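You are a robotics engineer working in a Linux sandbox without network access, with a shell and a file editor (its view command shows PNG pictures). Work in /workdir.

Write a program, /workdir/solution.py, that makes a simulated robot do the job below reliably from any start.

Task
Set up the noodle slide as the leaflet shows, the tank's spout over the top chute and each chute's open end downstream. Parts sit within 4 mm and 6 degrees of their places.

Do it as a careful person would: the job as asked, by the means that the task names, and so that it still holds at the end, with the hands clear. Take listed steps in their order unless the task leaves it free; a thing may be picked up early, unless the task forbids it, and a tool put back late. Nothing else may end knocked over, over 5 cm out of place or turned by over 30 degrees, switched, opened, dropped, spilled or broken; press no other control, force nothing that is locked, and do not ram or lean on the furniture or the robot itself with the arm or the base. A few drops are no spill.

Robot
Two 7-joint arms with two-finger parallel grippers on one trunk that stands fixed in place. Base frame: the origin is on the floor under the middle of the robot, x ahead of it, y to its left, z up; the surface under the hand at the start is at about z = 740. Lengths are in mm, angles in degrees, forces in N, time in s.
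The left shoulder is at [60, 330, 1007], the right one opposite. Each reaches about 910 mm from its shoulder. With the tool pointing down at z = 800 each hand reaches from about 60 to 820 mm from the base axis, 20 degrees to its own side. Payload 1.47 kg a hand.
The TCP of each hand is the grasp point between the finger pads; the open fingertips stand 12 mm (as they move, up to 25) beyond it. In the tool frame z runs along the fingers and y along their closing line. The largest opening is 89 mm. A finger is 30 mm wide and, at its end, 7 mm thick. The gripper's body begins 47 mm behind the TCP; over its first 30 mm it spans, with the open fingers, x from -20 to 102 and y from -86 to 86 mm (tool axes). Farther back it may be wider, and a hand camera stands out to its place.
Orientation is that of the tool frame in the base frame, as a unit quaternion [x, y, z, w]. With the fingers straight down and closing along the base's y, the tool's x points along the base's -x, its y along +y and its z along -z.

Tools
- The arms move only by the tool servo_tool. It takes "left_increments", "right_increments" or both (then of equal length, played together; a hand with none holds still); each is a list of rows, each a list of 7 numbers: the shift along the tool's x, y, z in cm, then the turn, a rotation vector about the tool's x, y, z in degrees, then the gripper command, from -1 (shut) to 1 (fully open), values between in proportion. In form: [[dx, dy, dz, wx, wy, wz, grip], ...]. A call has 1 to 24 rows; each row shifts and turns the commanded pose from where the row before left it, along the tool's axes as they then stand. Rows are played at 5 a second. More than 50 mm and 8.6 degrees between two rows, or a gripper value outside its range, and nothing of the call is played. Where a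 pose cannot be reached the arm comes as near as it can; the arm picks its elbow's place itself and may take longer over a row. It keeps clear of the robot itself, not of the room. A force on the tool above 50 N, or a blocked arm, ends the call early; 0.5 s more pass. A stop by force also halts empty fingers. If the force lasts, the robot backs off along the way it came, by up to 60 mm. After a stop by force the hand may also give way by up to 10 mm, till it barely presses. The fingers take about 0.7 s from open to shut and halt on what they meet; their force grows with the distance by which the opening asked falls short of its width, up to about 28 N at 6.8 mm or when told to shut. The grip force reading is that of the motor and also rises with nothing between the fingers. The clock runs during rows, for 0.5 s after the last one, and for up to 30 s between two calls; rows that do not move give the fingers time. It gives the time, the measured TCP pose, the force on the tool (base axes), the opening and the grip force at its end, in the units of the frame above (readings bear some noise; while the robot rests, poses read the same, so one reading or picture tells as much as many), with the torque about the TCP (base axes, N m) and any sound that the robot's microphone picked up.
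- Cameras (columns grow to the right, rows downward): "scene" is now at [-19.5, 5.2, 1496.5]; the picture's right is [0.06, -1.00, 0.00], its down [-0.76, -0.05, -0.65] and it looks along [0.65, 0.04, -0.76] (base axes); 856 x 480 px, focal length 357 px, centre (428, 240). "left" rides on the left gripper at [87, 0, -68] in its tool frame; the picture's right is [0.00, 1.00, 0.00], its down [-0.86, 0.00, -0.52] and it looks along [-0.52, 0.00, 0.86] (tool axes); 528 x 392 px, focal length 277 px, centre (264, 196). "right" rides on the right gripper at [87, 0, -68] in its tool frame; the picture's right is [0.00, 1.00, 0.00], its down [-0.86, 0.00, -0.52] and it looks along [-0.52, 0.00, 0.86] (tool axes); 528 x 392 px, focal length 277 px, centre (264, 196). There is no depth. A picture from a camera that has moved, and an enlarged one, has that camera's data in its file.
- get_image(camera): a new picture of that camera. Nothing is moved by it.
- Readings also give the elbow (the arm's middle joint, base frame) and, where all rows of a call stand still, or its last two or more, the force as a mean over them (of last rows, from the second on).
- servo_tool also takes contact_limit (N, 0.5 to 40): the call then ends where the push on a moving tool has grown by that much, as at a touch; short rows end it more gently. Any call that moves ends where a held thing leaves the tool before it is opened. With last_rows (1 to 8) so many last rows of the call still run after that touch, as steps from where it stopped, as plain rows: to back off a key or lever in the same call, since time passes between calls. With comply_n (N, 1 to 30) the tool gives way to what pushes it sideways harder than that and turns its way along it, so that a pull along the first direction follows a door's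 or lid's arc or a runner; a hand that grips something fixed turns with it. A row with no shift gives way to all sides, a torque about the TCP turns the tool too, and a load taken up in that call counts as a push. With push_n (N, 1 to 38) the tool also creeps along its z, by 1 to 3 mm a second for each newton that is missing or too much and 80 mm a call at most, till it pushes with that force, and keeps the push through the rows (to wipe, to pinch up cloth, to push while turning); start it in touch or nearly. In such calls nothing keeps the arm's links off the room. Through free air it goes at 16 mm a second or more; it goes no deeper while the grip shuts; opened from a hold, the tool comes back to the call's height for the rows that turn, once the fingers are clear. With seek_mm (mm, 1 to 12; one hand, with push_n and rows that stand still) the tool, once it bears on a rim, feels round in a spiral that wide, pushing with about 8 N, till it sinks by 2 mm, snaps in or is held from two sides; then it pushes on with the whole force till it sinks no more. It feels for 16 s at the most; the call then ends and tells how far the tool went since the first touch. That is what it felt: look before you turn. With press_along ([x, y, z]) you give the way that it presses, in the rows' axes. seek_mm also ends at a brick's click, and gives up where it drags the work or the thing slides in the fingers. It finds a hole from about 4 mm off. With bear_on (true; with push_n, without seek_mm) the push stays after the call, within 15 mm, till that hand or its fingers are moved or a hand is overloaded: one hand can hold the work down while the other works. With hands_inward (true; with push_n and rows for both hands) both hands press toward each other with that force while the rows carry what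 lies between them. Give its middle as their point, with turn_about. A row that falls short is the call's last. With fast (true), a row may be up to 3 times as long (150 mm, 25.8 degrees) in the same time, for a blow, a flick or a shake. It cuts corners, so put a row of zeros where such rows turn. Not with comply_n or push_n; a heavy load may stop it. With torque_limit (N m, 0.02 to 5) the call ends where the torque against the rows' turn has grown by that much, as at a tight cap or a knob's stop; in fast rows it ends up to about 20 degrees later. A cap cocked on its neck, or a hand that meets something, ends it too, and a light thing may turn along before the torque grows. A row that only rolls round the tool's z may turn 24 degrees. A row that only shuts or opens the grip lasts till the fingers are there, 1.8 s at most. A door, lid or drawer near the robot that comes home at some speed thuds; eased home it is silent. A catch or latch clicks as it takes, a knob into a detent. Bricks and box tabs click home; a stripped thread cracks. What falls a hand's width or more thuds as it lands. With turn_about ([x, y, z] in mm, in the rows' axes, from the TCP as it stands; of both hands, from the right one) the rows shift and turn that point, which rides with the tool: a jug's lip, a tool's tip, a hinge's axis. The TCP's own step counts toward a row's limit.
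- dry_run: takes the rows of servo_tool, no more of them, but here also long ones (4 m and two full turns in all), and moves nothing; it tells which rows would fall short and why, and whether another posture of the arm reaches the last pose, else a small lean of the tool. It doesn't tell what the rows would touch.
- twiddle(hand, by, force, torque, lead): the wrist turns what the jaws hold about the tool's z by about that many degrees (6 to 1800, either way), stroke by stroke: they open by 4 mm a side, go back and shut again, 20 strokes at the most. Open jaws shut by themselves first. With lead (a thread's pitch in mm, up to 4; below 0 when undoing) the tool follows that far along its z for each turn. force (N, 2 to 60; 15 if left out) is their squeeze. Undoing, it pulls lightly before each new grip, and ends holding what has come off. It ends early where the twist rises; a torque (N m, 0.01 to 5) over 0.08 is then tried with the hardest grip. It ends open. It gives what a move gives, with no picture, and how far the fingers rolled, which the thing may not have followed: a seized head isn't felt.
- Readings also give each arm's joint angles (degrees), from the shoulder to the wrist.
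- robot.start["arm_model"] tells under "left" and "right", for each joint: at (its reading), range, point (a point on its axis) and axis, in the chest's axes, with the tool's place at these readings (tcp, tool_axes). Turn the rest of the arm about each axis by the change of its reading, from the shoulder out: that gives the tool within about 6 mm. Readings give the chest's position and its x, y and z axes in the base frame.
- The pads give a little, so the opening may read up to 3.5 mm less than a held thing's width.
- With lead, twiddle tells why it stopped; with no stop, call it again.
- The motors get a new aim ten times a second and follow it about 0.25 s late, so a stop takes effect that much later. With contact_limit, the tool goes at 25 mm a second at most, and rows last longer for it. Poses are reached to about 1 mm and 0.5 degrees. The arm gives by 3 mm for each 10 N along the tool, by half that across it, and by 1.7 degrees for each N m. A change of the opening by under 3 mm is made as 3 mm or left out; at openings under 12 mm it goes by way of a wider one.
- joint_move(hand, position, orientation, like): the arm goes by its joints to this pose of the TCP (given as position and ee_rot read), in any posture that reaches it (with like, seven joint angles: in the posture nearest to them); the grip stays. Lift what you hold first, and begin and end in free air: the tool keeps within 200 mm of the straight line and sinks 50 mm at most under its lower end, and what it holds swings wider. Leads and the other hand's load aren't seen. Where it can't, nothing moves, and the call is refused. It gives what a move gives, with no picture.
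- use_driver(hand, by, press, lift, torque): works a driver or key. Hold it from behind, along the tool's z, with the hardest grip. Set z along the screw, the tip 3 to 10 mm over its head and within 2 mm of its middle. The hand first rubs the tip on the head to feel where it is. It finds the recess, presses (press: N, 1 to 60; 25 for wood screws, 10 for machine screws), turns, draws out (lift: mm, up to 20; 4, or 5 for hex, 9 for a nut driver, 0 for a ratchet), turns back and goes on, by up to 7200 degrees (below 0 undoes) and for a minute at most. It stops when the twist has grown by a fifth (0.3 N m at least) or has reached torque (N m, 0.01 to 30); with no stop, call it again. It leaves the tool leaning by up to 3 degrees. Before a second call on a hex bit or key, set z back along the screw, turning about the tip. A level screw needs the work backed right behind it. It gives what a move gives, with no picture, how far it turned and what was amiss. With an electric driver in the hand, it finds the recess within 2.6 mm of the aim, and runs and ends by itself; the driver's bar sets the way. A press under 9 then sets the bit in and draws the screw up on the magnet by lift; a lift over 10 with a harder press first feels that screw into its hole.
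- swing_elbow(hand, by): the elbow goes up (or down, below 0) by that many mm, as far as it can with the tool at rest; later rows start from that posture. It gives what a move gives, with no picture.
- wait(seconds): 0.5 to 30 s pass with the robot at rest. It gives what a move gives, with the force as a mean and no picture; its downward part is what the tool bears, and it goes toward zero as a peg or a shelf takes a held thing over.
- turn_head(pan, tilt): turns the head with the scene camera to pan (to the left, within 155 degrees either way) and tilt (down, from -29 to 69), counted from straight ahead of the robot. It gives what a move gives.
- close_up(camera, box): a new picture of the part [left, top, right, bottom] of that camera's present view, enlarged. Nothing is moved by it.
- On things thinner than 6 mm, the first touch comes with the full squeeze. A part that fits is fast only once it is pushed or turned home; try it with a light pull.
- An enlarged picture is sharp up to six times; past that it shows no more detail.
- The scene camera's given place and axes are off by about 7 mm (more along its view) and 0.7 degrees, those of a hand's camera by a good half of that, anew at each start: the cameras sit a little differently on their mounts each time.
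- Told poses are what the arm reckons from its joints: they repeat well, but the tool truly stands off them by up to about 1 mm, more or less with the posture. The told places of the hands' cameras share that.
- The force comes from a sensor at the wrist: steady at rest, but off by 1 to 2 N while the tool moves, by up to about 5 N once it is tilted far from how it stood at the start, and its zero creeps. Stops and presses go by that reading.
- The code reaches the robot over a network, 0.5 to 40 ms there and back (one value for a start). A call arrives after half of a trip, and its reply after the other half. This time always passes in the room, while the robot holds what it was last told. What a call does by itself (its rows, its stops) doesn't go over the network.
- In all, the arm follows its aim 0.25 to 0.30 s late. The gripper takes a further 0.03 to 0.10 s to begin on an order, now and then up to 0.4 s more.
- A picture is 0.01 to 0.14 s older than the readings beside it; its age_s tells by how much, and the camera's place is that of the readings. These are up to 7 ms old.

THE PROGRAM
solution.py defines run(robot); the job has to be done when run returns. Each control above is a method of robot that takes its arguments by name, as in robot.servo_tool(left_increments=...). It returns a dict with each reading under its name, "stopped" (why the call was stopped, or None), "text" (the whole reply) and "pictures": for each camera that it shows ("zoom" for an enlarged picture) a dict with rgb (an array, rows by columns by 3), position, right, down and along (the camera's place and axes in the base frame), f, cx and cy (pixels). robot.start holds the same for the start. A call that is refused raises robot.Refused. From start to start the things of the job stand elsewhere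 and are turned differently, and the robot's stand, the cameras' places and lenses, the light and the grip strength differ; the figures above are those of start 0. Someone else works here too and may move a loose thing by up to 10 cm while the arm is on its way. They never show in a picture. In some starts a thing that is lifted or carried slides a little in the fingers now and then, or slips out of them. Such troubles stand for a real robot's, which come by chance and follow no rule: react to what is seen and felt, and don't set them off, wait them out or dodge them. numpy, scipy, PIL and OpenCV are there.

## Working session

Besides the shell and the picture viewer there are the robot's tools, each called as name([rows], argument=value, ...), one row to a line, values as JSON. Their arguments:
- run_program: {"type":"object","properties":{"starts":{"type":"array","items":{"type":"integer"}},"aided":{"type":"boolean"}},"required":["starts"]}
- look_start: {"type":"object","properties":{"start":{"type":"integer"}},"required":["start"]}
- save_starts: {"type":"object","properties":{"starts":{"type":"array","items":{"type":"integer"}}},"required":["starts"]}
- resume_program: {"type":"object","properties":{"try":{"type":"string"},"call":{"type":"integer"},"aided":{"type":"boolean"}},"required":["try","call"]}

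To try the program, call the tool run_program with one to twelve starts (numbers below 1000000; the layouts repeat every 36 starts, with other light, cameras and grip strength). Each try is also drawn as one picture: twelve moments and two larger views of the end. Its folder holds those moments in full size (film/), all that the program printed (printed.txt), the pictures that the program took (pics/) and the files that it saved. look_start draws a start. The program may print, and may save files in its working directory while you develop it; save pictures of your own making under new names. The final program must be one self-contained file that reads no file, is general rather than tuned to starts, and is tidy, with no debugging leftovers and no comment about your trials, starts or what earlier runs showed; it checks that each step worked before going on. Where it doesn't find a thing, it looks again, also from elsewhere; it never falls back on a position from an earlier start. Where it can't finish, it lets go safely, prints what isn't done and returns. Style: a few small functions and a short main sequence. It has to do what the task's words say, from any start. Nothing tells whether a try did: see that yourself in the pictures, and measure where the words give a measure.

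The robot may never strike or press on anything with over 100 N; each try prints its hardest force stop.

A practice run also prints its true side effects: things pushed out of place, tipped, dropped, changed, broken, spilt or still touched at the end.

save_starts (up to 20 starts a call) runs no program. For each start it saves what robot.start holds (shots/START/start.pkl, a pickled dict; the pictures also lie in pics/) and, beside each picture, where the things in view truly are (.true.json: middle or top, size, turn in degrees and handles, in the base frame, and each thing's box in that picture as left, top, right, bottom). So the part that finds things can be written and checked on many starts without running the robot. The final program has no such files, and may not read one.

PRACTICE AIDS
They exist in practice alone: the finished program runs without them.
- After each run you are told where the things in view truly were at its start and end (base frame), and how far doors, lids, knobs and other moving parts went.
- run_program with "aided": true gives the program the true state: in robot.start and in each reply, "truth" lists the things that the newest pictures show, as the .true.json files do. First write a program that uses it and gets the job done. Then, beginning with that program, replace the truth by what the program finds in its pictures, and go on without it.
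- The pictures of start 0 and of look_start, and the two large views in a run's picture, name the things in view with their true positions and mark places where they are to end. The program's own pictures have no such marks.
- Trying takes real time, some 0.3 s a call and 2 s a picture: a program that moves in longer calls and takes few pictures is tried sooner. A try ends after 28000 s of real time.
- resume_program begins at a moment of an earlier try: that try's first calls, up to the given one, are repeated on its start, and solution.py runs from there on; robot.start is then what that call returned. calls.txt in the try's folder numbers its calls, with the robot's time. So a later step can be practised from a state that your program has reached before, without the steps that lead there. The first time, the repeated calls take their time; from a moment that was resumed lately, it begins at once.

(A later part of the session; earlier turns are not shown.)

run_program(starts=[28,26,24,74,62], aided=true)

```text
start 28: the program ran to its end; ended at 804 s after 637 calls; force stops 0; side effects: none; picture: runs/023_start28/film.png
truly, at the start (base frame, mm): noodle slide board middle [531.0, 111.0, 754.0], turned 90.0 degrees; short bamboo post middle [467.0, -416.0, 784.0], turned -17.0 degrees; medium bamboo post middle [540.0, -311.0, 812.0], turned -88.0 degrees; medium bamboo post middle [542.0, -361.0, 812.0], turned -88.0 degrees; long bamboo post middle [589.0, -234.0, 834.0], turned -88.0 degrees; long bamboo post middle [591.0, -284.0, 834.0], turned -88.0 degrees; longest bamboo post middle [593.0, -334.0, 855.0], turned -88.0 degrees; long bamboo chute middle [561.0, 350.0, 766.0], turned -179.0 degrees; short bamboo chute middle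 [365.0, 581.0, 765.0], turned 30.0 degrees; long bamboo chute middle [642.0, 427.0, 766.0], turned 179.0 degrees; catch pail middle [415.0, -164.0, 762.0], turned -99.0 degrees; woven strainer middle [438.0, -324.0, 760.0], turned -89.0 degrees; dipping cup middle [308.0, -164.0, 765.0], turned 10.0 degrees; dipping cup middle [298.0, -252.0, 765.0], turned -92.0 degrees; bamboo water tank middle [382.0, 448.0, 775.0], turned 168.0 degrees; tank lid middle [316.0, -368.0, 754.0], turned -110.0 degrees
truly, at the end (base frame, mm): noodle slide board middle [531.0, 111.0, 754.0], turned 90.0 degrees; short bamboo post middle [593.0, 82.0, 790.0], turned -169.0 degrees; short bamboo post middle [593.0, 222.0, 790.0], turned 43.0 degrees; medium bamboo post middle [547.0, 246.0, 812.0], turned -43.0 degrees; medium bamboo post middle [477.0, 245.0, 812.0], turned 32.0 degrees; long bamboo post middle [469.0, 51.0, 834.0], turned -103.0 degrees; long bamboo post middle [469.0, 191.0, 834.0], turned -28.0 degrees; longest bamboo post middle [469.0, -39.0, 855.0], turned -53.0 degrees; long bamboo chute middle [593.0, 151.0, 850.0], turned -89.0 degrees; short bamboo chute middle [512.0, 245.0, 894.0], turned 1.0 degrees; long bamboo chute middle [468.0, 121.0, 938.0], turned 90.0 degrees; catch pail middle [580.0, -6.0, 786.0], turned -100.0 degrees; woven strainer middle [581.0, -7.0, 803.0], turned -56.0 degrees; dipping cup middle [529.0, 94.0, 789.0], turned 55.0 degrees; dipping cup middle [529.0, 167.0, 789.0], turned -167.0 degrees; bamboo water tank middle [469.0, -22.0, 989.0], turned 91.0 degrees
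the short chute is not where it was
the long chute is not where it was
The noodle slide is set up.

start 26: the program ran to its end; ended at 960 s after 738 calls; force stops 0; side effects: none; picture: runs/023_start26/film.png
truly, at the start (base frame, mm): noodle slide board middle [574.0, 175.0, 754.0], turned -87.0 degrees; short bamboo post middle [732.0, 77.0, 784.0], turned -47.0 degrees; short bamboo post middle [773.0, -44.0, 784.0], turned -180.0 degrees; medium bamboo post middle [659.0, -210.0, 812.0], turned -94.0 degrees; medium bamboo post middle [656.0, -260.0, 812.0], turned -94.0 degrees; long bamboo post middle [716.0, -138.0, 834.0], turned -94.0 degrees; long bamboo post middle [712.0, -188.0, 834.0], turned -94.0 degrees; longest bamboo post middle [709.0, -238.0, 855.0], turned -94.0 degrees; long bamboo chute middle [531.0, 444.0, 766.0], turned -12.0 degrees; short bamboo chute middle [483.0, 680.0, 765.0], turned -58.0 degrees; long bamboo chute middle [808.0, 550.0, 766.0], turned 94.0 degrees; catch pail middle [509.0, -96.0, 762.0], turned -93.0 degrees; woven strainer middle [532.0, -236.0, 760.0], turned -73.0 degrees; dipping cup middle [409.0, -141.0, 765.0], turned 98.0 degrees; dipping cup middle [403.0, 14.0, 765.0], turned 174.0 degrees; bamboo water tank middle [617.0, 696.0, 775.0], turned -180.0 degrees
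truly, at the end (base frame, mm): noodle slide board middle [574.0, 175.0, 754.0], turned -87.0 degrees; short bamboo post middle [517.0, 61.0, 790.0], turned -59.0 degrees; short bamboo post middle [511.0, 201.0, 790.0], turned -115.0 degrees; medium bamboo post middle [563.0, 39.0, 812.0], turned -107.0 degrees; medium bamboo post middle [634.0, 43.0, 812.0], turned -136.0 degrees; long bamboo post middle [641.0, 98.0, 834.0], turned -121.0 degrees; long bamboo post middle [639.0, 238.0, 834.0], turned 31.0 degrees; longest bamboo post middle [630.0, 327.0, 855.0], turned -75.0 degrees; long bamboo chute middle [513.0, 131.0, 850.0], turned 92.0 degrees; short bamboo chute middle [598.0, 40.0, 894.0], turned -178.0 degrees; long bamboo chute middle [601.0, 187.0, 822.0], turned -87.0 degrees; catch pail middle [521.0, 291.0, 786.0], turned -44.0 degrees; woven strainer middle [521.0, 290.0, 803.0], turned -42.0 degrees; dipping cup middle [580.0, 120.0, 789.0], turned 130.0 degrees; dipping cup middle [576.0, 192.0, 789.0], turned -152.0 degrees; bamboo water tank middle [617.0, 696.0, 775.0], turned -180.0 degrees
the medium post is not where it was
the longest post slipped out
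the long chute did not stay
no hand can bring the long chute to its place
no hand can bring the long chute to its place
Not in place: long post, long chute, tank, lid

start 24: the program ran to its end; ended at 734 s after 581 calls; force stops 0; side effects: none; picture: runs/023_start24/film.png
truly, at the start (base frame, mm): noodle slide board middle [520.0, 90.0, 754.0], turned -90.0 degrees; short bamboo post middle [703.0, -277.0, 784.0], turned 113.0 degrees; short bamboo post middle [681.0, -90.0, 784.0], turned 178.0 degrees; medium bamboo post middle [585.0, -262.0, 812.0], turned -91.0 degrees; medium bamboo post middle [585.0, -312.0, 812.0], turned -91.0 degrees; long bamboo post middle [638.0, -187.0, 834.0], turned -91.0 degrees; long bamboo post middle [638.0, -237.0, 834.0], turned -91.0 degrees; longest bamboo post middle [637.0, -287.0, 855.0], turned -91.0 degrees; long bamboo chute middle [511.0, 346.0, 766.0], turned 180.0 degrees; short bamboo chute middle [441.0, 574.0, 765.0], turned -169.0 degrees; long bamboo chute middle [515.0, 415.0, 766.0], turned -3.0 degrees; catch pail middle [462.0, -208.0, 762.0], turned 94.0 degrees; woven strainer middle [707.0, -424.0, 760.0], turned -172.0 degrees; dipping cup middle [328.0, -215.0, 765.0], turned -18.0 degrees; dipping cup middle [354.0, -27.0, 765.0], turned 34.0 degrees; bamboo water tank middle [639.0, 530.0, 775.0], turned -2.0 degrees
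truly, at the end (base frame, mm): noodle slide board middle [520.0, 90.0, 754.0], turned -90.0 degrees; short bamboo post middle [458.0, 120.0, 790.0], turned 53.0 degrees; short bamboo post middle [457.0, -20.0, 790.0], turned -167.0 degrees; medium bamboo post middle [503.0, -45.0, 812.0], turned -74.0 degrees; medium bamboo post middle [573.0, -45.0, 812.0], turned -136.0 degrees; long bamboo post middle [582.0, 10.0, 834.0], turned -120.0 degrees; long bamboo post middle [583.0, 150.0, 834.0], turned -60.0 degrees; longest bamboo post middle [582.0, 240.0, 855.0], turned -46.0 degrees; long bamboo chute middle [494.0, 352.0, 761.0], turned 159.0 degrees; short bamboo chute middle [537.0, -45.0, 894.0], turned 180.0 degrees; long bamboo chute middle [457.0, 50.0, 850.0], turned 90.0 degrees; catch pail middle [472.0, 208.0, 786.0], turned 110.0 degrees; woven strainer middle [472.0, 209.0, 803.0], turned -97.0 degrees; dipping cup middle [523.0, 109.0, 789.0], turned 12.0 degrees; dipping cup middle [522.0, 35.0, 789.0], turned 48.0 degrees; bamboo water tank middle [639.0, 530.0, 775.0], turned -2.0 degrees
stopped in row 4 (left hand): the held thing left the tool; the commanded pose is now the measured one
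the long chute has moved
the long chute is not where it was
no hand can bring the long chute to its place
no hand can bring the long chute to its place
Not in place: long chute, tank, lid

start 74: the program ran to its end; ended at 830 s after 687 calls; force stops 0; side effects: none; picture: runs/023_start74/film.png
truly, at the start (base frame, mm): noodle slide board middle [577.0, 47.0, 754.0], turned -91.0 degrees; short bamboo post middle [410.0, 61.0, 784.0], turned 153.0 degrees; short bamboo post middle [460.0, -508.0, 784.0], turned 64.0 degrees; medium bamboo post middle [701.0, -347.0, 812.0], turned -87.0 degrees; medium bamboo post middle [703.0, -397.0, 812.0], turned -87.0 degrees; long bamboo post middle [749.0, -270.0, 834.0], turned -87.0 degrees; long bamboo post middle [751.0, -320.0, 834.0], turned -87.0 degrees; longest bamboo post middle [754.0, -369.0, 855.0], turned -87.0 degrees; long bamboo chute middle [561.0, 283.0, 766.0], turned -178.0 degrees; short bamboo chute middle [570.0, 571.0, 765.0], turned -140.0 degrees; long bamboo chute middle [496.0, 403.0, 766.0], turned -170.0 degrees; catch pail middle [538.0, -233.0, 762.0], turned -83.0 degrees; woven strainer middle [580.0, -408.0, 760.0], turned -91.0 degrees; dipping cup middle [401.0, -161.0, 765.0], turned 77.0 degrees; dipping cup middle [410.0, -329.0, 765.0], turned 42.0 degrees; bamboo water tank middle [682.0, 435.0, 775.0], turned 91.0 degrees
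truly, at the end (base frame, mm): noodle slide board middle [577.0, 47.0, 754.0], turned -91.0 degrees; short bamboo post middle [515.0, 78.0, 790.0], turned 123.0 degrees; short bamboo post middle [514.0, -63.0, 790.0], turned 124.0 degrees; medium bamboo post middle [559.0, -87.0, 812.0], turned -88.0 degrees; medium bamboo post middle [629.0, -89.0, 812.0], turned -132.0 degrees; long bamboo post middle [640.0, 107.0, 834.0], turned 18.0 degrees; long bamboo post middle [639.0, -34.0, 834.0], turned -3.0 degrees; longest bamboo post middle [641.0, 196.0, 855.0], turned -27.0 degrees; long bamboo chute middle [640.0, 36.0, 938.0], turned -90.0 degrees; short bamboo chute middle [593.0, -89.0, 894.0], turned 179.0 degrees; long bamboo chute middle [514.0, 8.0, 850.0], turned 89.0 degrees; catch pail middle [530.0, 167.0, 786.0], turned -24.0 degrees; woven strainer middle [529.0, 167.0, 803.0], turned 0.0 degrees; dipping cup middle [579.0, -9.0, 789.0], turned 106.0 degrees; dipping cup middle [582.0, 65.0, 789.0], turned 104.0 degrees; bamboo water tank middle [640.0, 178.0, 989.0], turned -89.0 degrees
stopped in row 8 (right hand): the force on the tool changed by as much as was asked; the commanded pose now lies on the row's line, as far along as the tool got
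The noodle slide is set up.

start 62: the program ran to its end; ended at 1011 s after 754 calls; force stops 0; side effects: none; picture: runs/023_start62/film.png
truly, at the start (base frame, mm): noodle slide board middle [575.0, 175.0, 754.0], turned -87.0 degrees; short bamboo post middle [732.0, 77.0, 784.0], turned -47.0 degrees; short bamboo post middle [773.0, -45.0, 784.0], turned -180.0 degrees; medium bamboo post middle [659.0, -210.0, 812.0], turned -94.0 degrees; medium bamboo post middle [656.0, -260.0, 812.0], turned -94.0 degrees; long bamboo post middle [715.0, -139.0, 834.0], turned -94.0 degrees; long bamboo post middle [712.0, -189.0, 834.0], turned -94.0 degrees; longest bamboo post middle [709.0, -239.0, 855.0], turned -94.0 degrees; long bamboo chute middle [531.0, 444.0, 766.0], turned -12.0 degrees; short bamboo chute middle [484.0, 680.0, 765.0], turned -58.0 degrees; long bamboo chute middle [808.0, 549.0, 766.0], turned 94.0 degrees; catch pail middle [509.0, -97.0, 762.0], turned -93.0 degrees; woven strainer middle [532.0, -236.0, 760.0], turned -73.0 degrees; dipping cup middle [409.0, -141.0, 765.0], turned 98.0 degrees; dipping cup middle [403.0, 13.0, 765.0], turned 174.0 degrees; bamboo water tank middle [617.0, 695.0, 775.0], turned -180.0 degrees
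truly, at the end (base frame, mm): noodle slide board middle [575.0, 175.0, 754.0], turned -87.0 degrees; short bamboo post middle [517.0, 62.0, 790.0], turned -60.0 degrees; short bamboo post middle [511.0, 202.0, 790.0], turned 154.0 degrees; medium bamboo post middle [564.0, 39.0, 812.0], turned -76.0 degrees; medium bamboo post middle [633.0, 43.0, 812.0], turned -136.0 degrees; long bamboo post middle [641.0, 97.0, 834.0], turned -121.0 degrees; long bamboo post middle [634.0, 237.0, 834.0], turned -46.0 degrees; longest bamboo post middle [630.0, 327.0, 855.0], turned -13.0 degrees; long bamboo chute middle [514.0, 132.0, 850.0], turned 93.0 degrees; short bamboo chute middle [599.0, 40.0, 894.0], turned -177.0 degrees; long bamboo chute middle [638.0, 166.0, 938.0], turned -87.0 degrees; catch pail middle [522.0, 291.0, 786.0], turned -45.0 degrees; woven strainer middle [522.0, 290.0, 803.0], turned -41.0 degrees; dipping cup middle [579.0, 119.0, 789.0], turned 131.0 degrees; dipping cup middle [576.0, 193.0, 789.0], turned -154.0 degrees; bamboo water tank middle [631.0, 309.0, 989.0], turned -88.0 degrees
stopped in row 5 (right hand): the held thing left the tool; the commanded pose is now the measured one
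The noodle slide is set up.
```

```bash
cd /workdir; ls dev | head -100; wc -l dev/p*.py; ls runs | tail -20
```

```text
D.npy
bak_final
base0.py
cal0.npy
clean_v17.py
clean_v21.py
cx.sh
devlog.py
drophook.py
e.py
ed.py
ex1.py
ex2.py
ex3.py
ex4.py
ex5.py
fv.py
g1.py
g2.py
g3.py
g4.py
g5.py
g6.py
handshot.py
kin0.py
mk.sh
mont.py
moved.py
o1.txt
o2.txt
ov.py
p1_shapes.py
p2_vision.py
p3_arm.py
p4_plan.py
p5_bench.py
p6_job.py
pecks.py
q1.py
slides.py
st.py
sx.sh
t1.py
t10.py
t11.py
t12.py
t13.py
t14.py
t15.py
t16.py
t17.py
t18.py
t19.py
t2.py
t20.py
t21.py
t22.py
t23.py
t24.py
t25.py
t26.py
t27.py
t28.py
t29.py
t3.py
t30.py
t31.py
t32.py
t33.py
t34.py
t35.py
t4.py
t40.py
t41.py
t42.py
t43.py
t44.py
t45.py
t46.py
t46old.py
t5.py
t6.py
t7.py
t8.py
t9.py
things0.pkl
things1.pkl
things2.pkl
things3.pkl
things4.pkl
things5.pkl
things6.pkl
things7.pkl
things8.pkl
things9.pkl
tl.py
tr.sh
vis0.py
  372 dev/p1_shapes.py
  277 dev/p2_vision.py
  228 dev/p3_arm.py
  127 dev/p4_plan.py
  254 dev/p5_bench.py
  261 dev/p6_job.py
    9 dev/pecks.py
 1528 total
019_start24
019_start57
019_start73
019_start74
019_start76
019_start79
019_start80
020_start0
021_start25
021_start26
021_start27
021_start28
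021_start29
022_start26
022_start28
023_start24
023_start26
023_start28
023_start62
023_start74
```

```bash
cd /workdir/dev; cat p6_job.py
```

```text
# ---------------------------------------------------------------- choosing the next move

def options(bench, thing, instead_of):
    return {arm: ways(arm, thing, bench.others(instead_of), bench.failures) for arm in bench.arms.values()}


def free_spots(bench, thing, near, lean=np.eye(4)):
    """Poses on the table, among the other things, where the thing could be set down; the nearest first."""
    hull, room = cv2.convexHull(np.float32(bench.ground)), Room(bench.others(thing))
    points = [p for p in grid(300, 600, 40, (550, 0, TABLE)) if cv2.pointPolygonTest(hull, p[:2].tolist(), True) > 0]
    poses = (frame(p, yaw) @ lean for p in sorted(points, key=lambda p: norm(p[:2] - near[:2]))
             for yaw in range(0, thing.kind.period or 1, 90))
    for pose in poses:
        plan = apply(pose, thinned(thing.kind.skin, 150)) * (1, 1, 0)
        if min(room.distance(plan + (0, 0, TABLE + z), table=False).min() for z in (10, 60)) > 30:
            yield pose


def detours(bench, thing, takes, leaves):
    """Moves to spots on the table from where the thing can go on; a fallen post may first be laid down handily."""
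    for pose in islice(free_spots(bench, thing, (400, 0)), 0, 48, 3):
        between = options(bench, Thing(thing.kind, pose), thing)
        move = join(thing, takes, between, pose, 0)
        move.cost += join(thing, between, leaves, pose, 0).cost + 30
        yield move
    if thing.kind in POSTS.values() and tilt(thing.pose) > 30:
        lying = frame((-thing.kind.height / 2, 0, 12), pitch=90)
        for pose in islice(free_spots(bench, thing, (400, 0), lying), 0, 24, 3):
            move = join(thing, takes, options(bench, Thing(thing.kind, pose), thing), pose, 0)
            move.cost += 300
            yield move


def astray(thing):
    return tilt(thing.pose) > 10 or thing.pose[2, 3] > TABLE + 15


def choose(bench, step):
    """The best move for a step: straight to a place or, if no arm can do that well, to a spot on the way."""
    placed = [bench.occupant(place) for place in PLACES]
    open_places = [place for place in step if not bench.occupant(place)]
    takes = {thing: options(bench, thing, thing) for kind in {place.kind for place in open_places}
             for thing in bench.all(kind) if thing not in placed}
    plans = []
    for (number, place), thing in product(enumerate(open_places), takes):
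        if thing.kind is place.kind:
            leaves = options(bench, Thing(place.kind, bench.seat(place)), thing)
            leaves = {arm: (poses, costs + 100 * blind(place.kind)) for arm, (poses, costs) in leaves.items()}
            move = join(thing, takes[thing], leaves, bench.seat(place), place.sink)
            move.cost += 6 * number
            plans.append((move, leaves))
    if not plans:
        raise Trouble(f"no {open_places[0].kind.name} is to be found")
    plans.sort(key=lambda plan: plan[0].cost - 100 * astray(plan[0].thing))
    best = plans[0][0]
    for thing, leaves in [(move.thing, leaves) for move, leaves in plans if min(move.cost, best.cost) > 65][:2]:
        best = min([best, *detours(bench, thing, takes[thing], leaves)], key=lambda move: move.cost)
    if not np.isfinite(best.cost):
        raise Trouble(f"no hand can bring the {best.thing.kind.name} to its place")
    return best


# ---------------------------------------------------------------- moving a part

SHADE = 0.35  # how much light may be left under the hand


def follow_thing(bench, arm, thing, freedom, least):
    """Fits a resting thing anew in the hand's picture, where it must show with the least likeness."""
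    seen = track([arm.look(SHADE)], thing, bench.others(thing), resting(thing, freedom))
    doubts = sum(norm(thing.middle - failed[:3, 3]) < 130 for failed in bench.failures)
    if seen.in_sight >= 12 and seen.likeness < least / (1 + doubts):
        bench.things.remove(thing)
        raise Trouble(f"the {thing.kind.name} is not where it was")
    if norm(seen.middle - thing.middle) > 3 * freedom:
        bench.things.remove(thing)
        raise Trouble(f"the {thing.kind.name} has moved")
    if seen.likeness > 0.3:
        thing.pose = seen.pose


def take(bench, move):
    """Takes the thing and lifts it clear."""
    arm, thing, grip = bench.use(move.arm), move.thing, GRIPS[move.thing.kind]
    hold, opening = inv(thing.pose) @ move.take, opening_at(arm, move.take, thing, bench.others(thing))
    arm.open_to(opening)
    arm.travel(raised(move.take, HOVER), Room(bench.things))
    follow_thing(bench, arm, thing, 6, 0.33)
    arm.move([raised(thing.pose @ hold, 48), thing.pose @ hold], step=10, contact_limit=6)
    follow_thing(bench, arm, thing, 2, 0.15)
    if abs((inv(arm.pose) @ thing.pose @ hold)[1, 3]) > 1:
        arm.move([thing.pose @ hold] * 2, step=5)
    arm.open_to(0)
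    if abs(arm.opening - grip.width) > 4.5:
        arm.open_to(opening)
        raise Trouble(f"the fingers did not close on the {thing.kind.name}")
    arm.load, arm.held = thing, inv(arm.pose) @ thing.pose
    arm.move([raised(arm.pose, 32)], step=10)


def both_views(bench, arm, thing):
    """Pictures of the thing by the hand's camera and by the head's."""
    return [arm.look(SHADE), bench.close_up(thing.middle, 1400 if thing.kind.radius > 70 else 1800)]


def fit_load(views, thing, hand, others, anchors):
    """The held thing fitted to the pictures; it may have slid down, or swung or rolled between the pads."""
    by_rim, chute = thing.kind in (PAIL, STRAINER), thing.kind in CHUTES
    axes = frame(hand[:3, 3] - thing.pose[:3, 3]) @ thing.pose if chute else hand

    def fit(freedom, slide=0, swing=0, roll=0):
        start = Thing(thing.kind, raised(axes, -slide) @ frame(pitch=swing, roll=roll) @ inv(axes) @ thing.pose)
        return (refit if slide or roll else track)(views, start, others, freedom, (6, 4, 3, 2, 1.2), axes, anchors)

    play = 4 if by_rim or chute else 0.4
    tight = (1.5, 1.5, 2, play, 2, 1.5) if by_rim else (2, 0.7, 2, play, 1.5, 0.6)
    seen = fit(tight)
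    for other in [fit(tight, slide=6), *(fit(tight, roll=roll) for roll in (-10, 10) if chute)]:
        seen = other if other.beats(seen, 0.04) else seen
    for slide, swing in product((3, 13, 24), (0, 7, -7, 15, -15, 25, -25, 38, -38)):
        if seen.likeness > 0.5:
            break
        other = fit((3, 2, 3, play, 4, 2) if by_rim else (3, 0.8, 3, play, 4, 1), slide, swing)
        seen = other if other.likeness > 0.4 and other.beats(seen, 0.1) else seen
    return seen


def measure_load(bench, arm):
    """Finds how the thing now sits in the fingers, and where the hand is over the board."""
    thing, arm.error = arm.load, np.eye(4)
    thing.pose = arm.pose @ arm.held
    views = both_views(bench, arm, thing)
    if not arm.holding:
        raise Trouble(f"the {thing.kind.name} slipped out")
    seen = fit_load(views, thing, arm.pose, bench.others(thing), bench.anchors(thing))
    if seen.likeness < 0.12:
        raise Trouble(f"the {thing.kind.name} is not seen in the hand")
    arm.error = seen.shift
    thing.pose, arm.held = seen.pose, inv(arm.pose) @ seen.pose


def carry(bench, arm, goal, height):
    """Brings the load to that height over its goal; returns the goal, turned as suits the hand if it is round."""
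    thing, others = arm.load, bench.others(arm.load)
    (pose,), (cost,) = ways(arm, Thing(thing.kind, goal), others, held=arm.held)
    if not np.isfinite(cost):
        raise Trouble(f"the {thing.kind.name} cannot be set down as it is held")
    arm.travel(raised(pose, height), Room(others), apply(arm.held, thing.kind.skin), 20)
    return pose @ arm.held


def line_up(bench, arm, goal, height):
    """Holds the load straight over its goal, as the pictures show it."""
    for _ in range(5):
        measure_load(bench, arm)
        shift, turn = misplacement(arm.load, raised(goal, height))
        if shift > 15 or turn > 10:
            goal = carry(bench, arm, goal, height)
            continue
        arm.settle(raised(goal, height))
        if shift < 2 and turn < 1.5:
            break
    return goal


def seat(bench, arm, goal, sink):
    """Lowers the load till it rests at its goal; where it catches on a rim, lifts it and aims a little aside."""
    thing, goal = arm.load, carry(bench, arm, goal, sink + 12)
    for attempt in range(8):
        goal = line_up(bench, arm, goal, sink + 6)
        aim = frame(apply(frame(yaw=137 * attempt), (0.45 * max(attempt - 1, 0), 0, 0))) @ goal @ inv(arm.held)
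        arm.follow([raised(aim, sink + 4), raised(aim, -4)], step=2.2, contact_limit=5)
        if not arm.holding:
            raise Trouble(f"the {thing.kind.name} slipped out")
        thing.pose = arm.pose @ arm.held
        if thing.pose[2, 3] - goal[2, 3] < (sink / 2 or 12):
            return
        arm.move([raised(arm.pose, goal[2, 3] + sink + 6 - thing.pose[2, 3])], step=10)
    raise Trouble(f"the {thing.kind.name} does not go into its seat")


def let_go(bench, arm):
    arm.open_to(opening_at(arm, arm.pose, arm.load, bench.others(arm.load)))
    arm.load, arm.error = None, np.eye(4)
    arm.rise()


def transfer(bench, move):
    arm, thing = move.arm, move.thing
    take(bench, move)
    measure_load(bench, arm)
    seat(bench, arm, move.goal, move.sink)
    let_go(bench, arm)
    freedom = (2, 2, 2, 2, 2, 2 * bool(thing.kind.period))
    views = both_views(bench, arm, thing)
    seen = track(views, thing, bench.others(thing), freedom, (5, 3, 2, 1.2), anchors=bench.anchors(thing))
    if seen.likeness < 0.3:
        bench.things.remove(thing)
        raise Trouble(f"the {thing.kind.name} did not stay")
    thing.pose = seen.pose


def free_hand(bench, arm):
    """Sets down on the table whatever the hand still holds, and draws the hand up."""
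    thing = arm.load
    if thing and arm.holding:
        spots = islice(free_spots(bench, thing, arm.pose[:3, 3]), 60)
        spots = (pose for pose in spots
                 if ways(arm, Thing(thing.kind, pose), bench.others(thing), held=arm.held)[1][0] < 60)
        with suppress(Trouble, StopIteration):
            seat(bench, arm, next(spots), 0)
            return let_go(bench, arm)
    if thing and arm.holding:
        arm.follow([raised(arm.pose, TABLE - arm.pose[2, 3])], step=5, contact_limit=4)
    if thing:
        bench.things.remove(thing)
        return let_go(bench, arm)
    return arm.rise()


# ---------------------------------------------------------------- the job

def next_step(bench):
    return next((step for step in STEPS if not all(map(bench.occupant, step))), None)


def build(bench):
    """Makes move after move in the leaflet's order, looking the table over after a mishap and at the end."""
    bench.survey()
    fruitless, most = 0, 0
    while next_step(bench) and fruitless < 8:
        move = None
        try:
            move = choose(bench, next_step(bench))
            transfer(bench, move)
            if not next_step(bench):
                bench.survey()
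        except (Trouble, bench.robot.Refused) as trouble:
            print(trouble)
            if move:
                bench.failures.append(move.take)
                free_hand(bench, move.arm)
            else:
                fruitless += 3
            bench.survey([move.arm.look()] if move else [])
        placed = len(list(filter(bench.occupant, PLACES)))
        fruitless, most = 0 if placed > most else fruitless + 1, max(most, placed)


def run(robot):
    bench = Bench(robot)
    try:
        bench.get_ready()
        build(bench)
    except (Trouble, robot.Refused) as trouble:
        print(trouble)
    bench.park()
    undone = [place.kind.name for place in PLACES if not bench.occupant(place)]
    print("Not in place: " + ", ".join(undone) if undone else "The noodle slide is set up.")
```

```bash
cd /workdir/dev; cat p1_shapes.py
```

```text
"""Sets up the bamboo noodle slide as its leaflet shows.

Every thing has a small model: solids, sharp edges and coloured spots. The models are found in
the pictures, kept clear of while moving, and measured in the fingers before they are set down.
Lengths are in mm and angles in degrees; a pose is a 4 x 4 matrix in the base frame.
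"""
from contextlib import suppress
from copy import copy
from dataclasses import dataclass, field
from functools import cached_property
from itertools import chain, islice, pairwise, product

import cv2
import numpy as np
from numpy.linalg import inv, norm
from scipy.spatial.transform import Rotation

TABLE = 740.0


# ---------------------------------------------------------------- poses

def frame(at=(0, 0, 0), yaw=0, pitch=0, roll=0):
    pose = np.eye(4)
    for axis, angle in ((2, yaw), (1, pitch), (0, roll)):
        if angle:
            pose[:3, :3] = pose[:3, :3] @ cv2.Rodrigues(np.eye(3)[axis] * np.radians(angle))[0]
    pose[:3, 3] = at
    return pose


def nudge(six):
    """The pose made of a shift and a rotation vector."""
    pose = frame(six[:3])
    pose[:3, :3] = cv2.Rodrigues(np.radians(np.asarray(six[3:], float)))[0]
    return pose


def as_six(pose):
    return np.r_[pose[:3, 3], Rotation.from_matrix(pose[:3, :3]).as_rotvec(degrees=True)]


def apply(pose, points):
    return np.asarray(points, float) @ pose[:3, :3].T + pose[:3, 3]


def apply_all(poses, points):
    return np.asarray(points) @ poses[:, :3, :3].transpose(0, 2, 1) + poses[:, None, :3, 3]


def unit(vectors):
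    return vectors / (norm(vectors, axis=-1, keepdims=True) + 1e-9)


def raised(pose, by):
    return frame((0, 0, by)) @ pose


def heading(vector):
    return np.degrees(np.arctan2(vector[1], vector[0]))


def wrap(angle):
    return (angle + 180) % 360 - 180


def angle_between(a, b):
    return np.degrees(np.arccos(np.clip(a @ b / norm(a) / norm(b), -1, 1)))


def tilt(pose):
    return angle_between(pose[:3, 2], np.eye(3)[2])


# ---------------------------------------------------------------- solids

@dataclass
class Solid:
    """A box with these half sizes or, if round, a tube: (outer radius, bore radius, half height)."""
    pose: np.ndarray
    half: tuple
    round: bool = False

    def skin(self):
        """Points all over the surface."""
        a, b, h = self.half
        steps = [np.linspace(-s, s, 2 + int(s / 7)) for s in (a, b, h)]
        if self.round:
            around = np.linspace(0, 2 * np.pi, 8 + int(a / 3), endpoint=False)
            rings = [(a, z) for z in steps[2]] + [(r, -h) for r in np.arange(b, a, 15)]
            return apply(self.pose, [(r * np.cos(t), r * np.sin(t), z) for r, z in rings for t in around])
        grid = np.array(list(product(*steps)))
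        return apply(self.pose, grid[(abs(grid) > np.array(self.half) - 0.01).any(1)])


def tube(radius, low, high, bore=0):
    return Solid(frame((0, 0, (low + high) / 2)), (radius, bore, (high - low) / 2), True)


def box(length, width, low, high, x=0, base=np.eye(4)):
    return Solid(base @ frame((x, 0, (low + high) / 2)), (length / 2, width / 2, (high - low) / 2))


class Room:
    """The solids of some things, for asking what is near and what is hidden."""

    def __init__(self, things):
        placed = [(thing.pose @ s.pose, s) for thing in things for s in thing.kind.solids]
        self.into = np.array([inv(pose) for pose, _ in placed], np.float32).reshape(-1, 4, 4)
        self.half = np.array([s.half for _, s in placed], np.float32).reshape(-1, 1, 3)
        self.round = np.array([s.round for _, s in placed], bool).reshape(-1, 1)

    def local(self, points):
        points = np.asarray(points, np.float32).reshape(-1, 3)
        return points @ self.into[:, :3, :3].transpose(0, 2, 1) + self.into[:, None, :3, 3]

    def distance(self, points, table=True):
        """From each point to the nearest solid or the table; below zero inside."""
        p, half = self.local(points), self.half
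        rho = np.hypot(p[..., 0], p[..., 1])
        x = np.where(self.round, rho, abs(p[..., 0])) - half[..., 0]
        y = np.where(self.round, np.where(half[..., 1] > 0, half[..., 1] - rho, -99), abs(p[..., 1]) - half[..., 1])
        z = abs(p[..., 2]) - half[..., 2]
        outside = np.sqrt(sum(np.maximum(d, 0) ** 2 for d in (x, y, z)))
        nearest = (outside + np.minimum(np.maximum(np.maximum(x, y), z), 0)).min(0, initial=999)
        return np.minimum(nearest, np.asarray(points)[..., 2].ravel() - TABLE) if table else nearest

    def hides(self, points, eye):
        """Which points a solid hides from the eye."""
        p = self.local(points).astype(float)
        way = self.local(eye) - p + 1e-6
        way /= norm(way, axis=2, keepdims=True)
        ends = np.sort([(s * (self.half - 0.7) - p) / way for s in (-1, 1)], axis=0)

        def through_circle(radius):
            a, b = (way[..., :2] ** 2).sum(2) + 1e-12, (way[..., :2] * p[..., :2]).sum(2)
            root = np.sqrt(np.maximum(b * b - a * ((p[..., :2] ** 2).sum(2) - radius ** 2), 0))
            return np.array([(-b - root) / a, (-b + root) / a])

        side = np.where(self.round, through_circle(self.half[..., 0] - 0.7),
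                        [ends[0, ..., :2].max(2), ends[1, ..., :2].min(2)])
        enter = np.maximum(np.maximum(side[0], ends[0, ..., 2]), 0)
        leave = np.minimum(np.minimum(side[1], ends[1, ..., 2]), norm(np.asarray(points) - eye, axis=1))
        bore = through_circle(self.half[..., 1] * self.round)
        hollow = np.maximum(np.minimum(leave, bore[1]) - np.maximum(enter, bore[0]), 0)
        return (leave - enter - hollow > 1.5).any(0)


# ---------------------------------------------------------------- what the things look like

# A colour's ranges of log(red / green), log(blue / green) and brightness.
COLOURS = {
    "green": ((-0.7, -0.15), (-1.5, -0.4), (15, 140)),
    "white": ((-0.08, 0.06), (-0.24, 0.06), (135, 255)),
    "wood": ((0.06, 0.32), (-0.42, -0.1), (90, 245)),
    "yellow": ((0.02, 0.26), (-1.4, -0.42), (55, 230)),
    "red": ((0.6, 2.5), (-1.0, 0.1), (20, 170)),
    "blue": ((-1.5, 0.22), (0.17, 1.8), (3, 110)),
    "dark": ((-0.3, 0.6), (-1.1, 0.1), (0, 34)),
}
# Mixes of red, green and blue that are higher on the inner side of an edge.
BRIGHT, CREAM = np.array([0.33, 0.33, 0.33]), np.array([0.2, 0.1, 0.7])
GREEN, RED, YELLOW = np.array([-0.8, 1.4, -0.6]), np.array([1.0, -1.0, 0]), np.array([0.3, 0.7, -1.0])
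STRAW, WARM, ROSY = np.array([0.2, 1.0, -0.7]), np.array([1.0, 0, -0.7]), np.array([1.2, -0.9, 0])


def circle(radius, z, mix, inward=(-1, 0), at=(0, 0), n=24):
    """Edge rows (point, tangent, way to the inner side, mix); inward is (radial, axial)."""
    angle = (np.arange(n) + 0.5) * 2 * np.pi / n
    out, up = np.c_[np.cos(angle), np.sin(angle), np.zeros(n)], np.eye(3)[2]
    return np.c_[(*at, z) + radius * out, np.cross(up, out), inward[0] * out + inward[1] * up, np.tile(mix, (n, 1))]


def line(start, end, inward, mix, n=12):
    along = np.subtract(end, start, dtype=float)
    points = start + along * (np.arange(n)[:, None] + 0.5) / n
    return np.c_[points, np.tile([*along / norm(along), *inward, *mix], (n, 1))]


def rectangle(length, width, z, mix, n=12):
    a, b = length / 2, width / 2
    return [edge for s in (-1, 1) for edge in (line((-a, s * b, z), (a, s * b, z), (0, -s, 0), mix, n),
                                               line((s * a, -b, z), (s * a, b, z), (-s, 0, 0), mix, n))]


def spots(colour, points, normals=(0, 0, 1)):
    """Spot rows (point, normal, colour's number)."""
    points = np.array(points, float)
    return np.c_[points, np.broadcast_to(normals, points.shape), np.full(len(points), list(COLOURS).index(colour))]


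def ring(colour, radius, z, at=(0, 0), n=8):
    return spots(colour, circle(radius, z, BRIGHT, at=at, n=n)[:, :3])


def belt(colour, radius, heights, n=10):
    rows = np.vstack([circle(radius, z, BRIGHT, n=n) for z in heights])
    return spots(colour, rows[:, :3], -rows[:, 6:9])


def moved(rows, pose, vectors):
    """Rows whose point and following vectors are carried by a pose."""
    rows = np.vstack(rows)
    rows[:, :3] = apply(pose, rows[:, :3])
    for i in range(3, 3 + 3 * vectors, 3):
        rows[:, i:i + 3] = rows[:, i:i + 3] @ pose[:3, :3].T
    return rows


@dataclass(eq=False)
class Kind:
    """A thing's model; its origin is the middle of its foot."""
    name: str
    solids: list
    spots: list
    edges: list  # the plain ones, by which it is looked for
    fine_edges: list = field(default_factory=list)
    rods: list = field(default_factory=list)  # round rods: the radius, and edge rows along the middle
    period: float = 0  # the turn after which it looks the same; 0 if round
    rounded: bool = False  # its edges show only against what lies behind them

    def __post_init__(self):
        self.spots, self.edges = np.vstack(self.spots), np.vstack(self.edges)
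        self.skin = np.vstack([solid.skin() for solid in self.solids])
        self.height = self.skin[:, 2].max()
        self.radius = norm(self.skin[:, :2], axis=1).max()

    @cached_property
    def room(self):
        return Room([Thing(self, np.eye(4))])

    def outline(self, eye, fine=True):
        """The edges that this eye sees at a fair angle, with both sides of each rod."""
        edges = [self.edges, *self.fine_edges * fine]
        for (radius, rows), side in product(self.rods, (-1, 1)):
            if fine or radius > 4:
                middle, along = rows[:, :3], rows[:, 3:6]
                across = np.cross(along, eye - middle)
                near = np.minimum(radius / (norm(across, axis=1, keepdims=True) + 1e-9), 1)
                out = np.cross(unit(across), along) * near + side * unit(across) * np.sqrt(1 - near ** 2)
                edges.append(np.c_[middle + radius * out, along, -out, rows[:, 9:]])
        edges = np.vstack(edges)
        sight = unit(edges[:, :3] - eye)
        fair = abs((np.cross(edges[:, 3:6], edges[:, 6:9]) * sight).sum(1)) > 0.12
        return edges[fair & ((sight * edges[:, 6:9]).sum(1) < 0) if self.rounded else fair]


def rod(radius, start, end, mix, n=12):
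    return radius, line(start, end, (0, 0, 0), mix, n)


PEG = 10.0


def post_kind(name, length, band):
    marks = [ring("white", 8, length), belt("white", 5, [length + 3], 6), belt(band, 12, [length - 12], 24),
             belt("green", 12, np.r_[length - 4.5, length - 20, np.linspace(30, length - 32, 4)])]
    fine = [circle(12, z, GREEN, (0, way), n=n)
            for z, way, n in ((0.5, 1, 36), (length - 15.4, -1, 24), (length - 8, 1, 24))]
    rods = [rod(12, (0, 0, 0), (0, 0, length - 18), GREEN, 8 + length // 12),
            (0.9, circle(12, length / 2 + 0.4, CREAM))]
    return Kind(name, [tube(12, 0, length), tube(5, length, length + PEG)], marks,
                [circle(12, length, CREAM)], fine, rods)


def chute_kind(name, length, foot):
    """The open end is toward +x; the trough's rim falls by four degrees that way."""
    rim, end = frame((0, 0, 44.6), pitch=4), length / 2
    arc = moved([circle(22, 0, CREAM, n=24)], frame((end, 0, 0), pitch=90), 2)
    edges = [line((-end + 2, -16, 0), (-end + 2, 16, 0), (1, 0, 0), BRIGHT, 8),
             line((-end + 6.2, -15, 0), (-end + 6.2, 15, 0), (-1, 0, 0), BRIGHT, 8)]
    for s in (-1, 1):
        edges += [line((-end, s * 22, 0), (end, s * 22, 0), (0, -s, 0), CREAM, 24),
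                  line((end, s * 19, 0), (end, s * 21, 0), (-1, 0, 0), CREAM, 2),
                  line((-end, s * 19, 0), (-end, s * 21, 0), (1, 0, 0), CREAM, 2)]
    inner = [line((-end + 10, s * 18, 0), (end, s * 18, 0), (0, s, 0), BRIGHT, 12) for s in (-1, 1)]
    soles = [line((x - 10, y, 0), (x + 10, y, 0), (0, 0, 1), RED, 8) for x in (-foot, foot) for y in (-18, 18)]
    soles += [line((x + dx, -16, 0), (x + dx, 16, 0), (0, 0, 1), RED, 5) for x in (-foot, foot) for dx in (-12, 12)]
    marks = [spots("white", list(product(np.linspace(-end + 4, end - 22, 7), (-19.5, 19.5), [0])))]
    solids = [box(length, 44, -12, 0, base=rim), box(length, 30, -21, -12, base=rim)]
    return Kind(name, solids + [box(24, 36, 0, 25, x) for x in (-foot, foot)], [moved(marks, rim, 1)],
                [moved(edges, rim, 2)], [moved([*inner, arc[arc[:, 2] < -6]], rim, 2), *soles], period=360)


def tank_kind():
    """The spout is toward +x."""
    spout = Solid(frame((42, 0, 26.1), pitch=96), (4.5, 0, 18), True)
    marks = [ring("white", 24, 70), belt("green", 26, (8, 35, 60)),
             spots("yellow", [(x, 0, 34 - x / 10) for x in range(34, 60, 3)])]
    return Kind("tank", [tube(26, 0, 70), spout], marks, [circle(26, 70, CREAM)],
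                [circle(26, 0, GREEN, (0, 1)), circle(22, 70, CREAM, (1, 0))],
                [rod(26, (0, 0, 0), (0, 0, 70), GREEN, 10), rod(4.5, (34, 0, 27), (60, 0, 24.2), YELLOW)], 360)


HOLES = [("black", -150, 62), ("red", -60, 62), ("red", 80, 62), ("yellow", 135, 53), ("yellow", 135, -17),
         ("white", 110, -62), ("white", -30, -62)]
BOARD_TOP = 24.0
PAIL_RING, CUP_RINGS = (-118, -48), [(-18, 2), (56, 2)]


def board_kind():
    mixes = {"black": -BRIGHT, "red": RED, "yellow": YELLOW, "white": CREAM}
    marks = [spots("wood", list(product(np.linspace(-178, 178, 5), (-102, 98), [BOARD_TOP])))]
    marks += [ring(c.replace("black", "dark"), 15, BOARD_TOP, at, 4) for c, *at in HOLES]
    rings = [circle(17.5, BOARD_TOP, mixes[c], at=at) for c, *at in HOLES]
    rings += [circle(12.6, BOARD_TOP, BRIGHT, (1, 0), at) for c, *at in HOLES if c in ("yellow", "white")]
    rods = [(2.55, circle(r, BOARD_TOP + 1.8, -BRIGHT, at=at, n=int(r)))
            for r, at in [(51.1, PAIL_RING), *product([26.4], CUP_RINGS)]]
    return Kind("board", [box(380, 220, 0, BOARD_TOP)], marks,
                rectangle(380, 220, BOARD_TOP, BRIGHT, 30), rings, rods, 360)


def leaflet_kind():
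    """It leans back, toward +x, on its stand."""
    sheet = frame((76, 0, 134), pitch=-60)
    margin = [(x, y, 0) for x, y in product(np.linspace(-146, 146, 5), np.linspace(-206, 206, 6))
              if abs(x) > 140 or abs(y) > 200]
    return Kind("leaflet", [box(304, 422, -15, 0, base=sheet), box(110, 422, 0, 60, 110)],
                [moved([spots("white", margin)], sheet, 1)],
                [moved(rectangle(304, 422, 0, CREAM, 20), sheet, 2)], period=360)


BOARD, LEAFLET, TANK = board_kind(), leaflet_kind(), tank_kind()
RACK = Kind("rack", [box(200, 100, 0, 28)],
            [spots("white", list(product(np.linspace(-94, 94, 5), (-45, 0, 45), [28])))],
            rectangle(200, 100, 28, CREAM), period=180)
TIN = Kind("tin", [tube(58, 0, 140)], [ring("wood", 45, 140), belt("blue", 58, (20, 100))],
           [circle(58, 140, BRIGHT, n=36)])
PAIL = Kind("pail", [tube(50, 0, 45, 44.7), tube(45, 0, 5)], [ring("white", 47.4, 45, n=16)],
            [circle(50, 45, CREAM, n=36), circle(44.7, 45, CREAM, (1, 0), n=36)])
STRAINER = Kind("strainer", [tube(55, 26, 38, 38), tube(42, 8, 26, 36), tube(30, 0, 8)], [ring("yellow", 47, 40, n=16)],
                [circle(55, 38, STRAW, n=48), circle(39.5, 40, STRAW, (1, 0), n=24)],
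                [circle(55, 27.5, STRAW, (0, 1), n=48)], rounded=True)
CUP = Kind("cup", [tube(27.5, 25, 50, 25), tube(24.5, 0, 25)], [ring("blue", 26.5, 50), belt("blue", 26, (22, 38))],
           [circle(25.2, 50, WARM, n=36)])
LID = Kind("lid", [tube(27, 7, 12), tube(21, 0, 7), tube(8, 12, 28)],
           [ring("wood", 22, 12, n=12), belt("dark", 8, [18])],
           [circle(26.8, 11.8, ROSY, n=36), circle(26.8, 7.3, ROSY, (0, 1), n=36)],
           [circle(8, 12, -BRIGHT, (0, 1), n=16)], rounded=True)
POSTS = {"white": post_kind("short post", 78, "white"), "yellow": post_kind("medium post", 122, "yellow"),
         "red": post_kind("long post", 166, "red"), "black": post_kind("longest post", 208, "dark")}
CHUTES = LONG_CHUTE, SHORT_CHUTE = chute_kind("long chute", 250, 70), chute_kind("short chute", 160, 35)


@dataclass(eq=False)
class Thing:
    kind: Kind
    pose: np.ndarray
    support: float = 0.0  # the share of its edges in sight that were found
    in_sight: int = 0  # how many of its edges were in sight
    colours: list = field(default_factory=list)
    shift: np.ndarray = None  # from where the first picture's camera was thought to be to where it was

    @property
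    def middle(self):
        return apply(self.pose, (0, 0, self.kind.height / 2))

    @property
    def likeness(self):
        """From 0 to 1; how well what was in sight fits."""
        return self.support * (0.6 + 0.4 * min(np.mean(self.colours or [1]) / 0.6, 1))

    def beats(self, other, margin):
        """Whether this fit is the better one, and not only because less of it is in sight."""
        return self.likeness > other.likeness + margin and self.support * self.in_sight > other.support * other.in_sight

    @property
    def certainty(self):
        """From 0 to 1; high only if the edges and all colours were seen."""
        unseen = len(set(self.kind.spots[:, 6])) - len(self.colours)
        colours = np.minimum(np.array(self.colours) / 0.7, 1)
        return self.support * min(self.in_sight / 24, 1) * colours.prod() * 0.4 ** unseen
```

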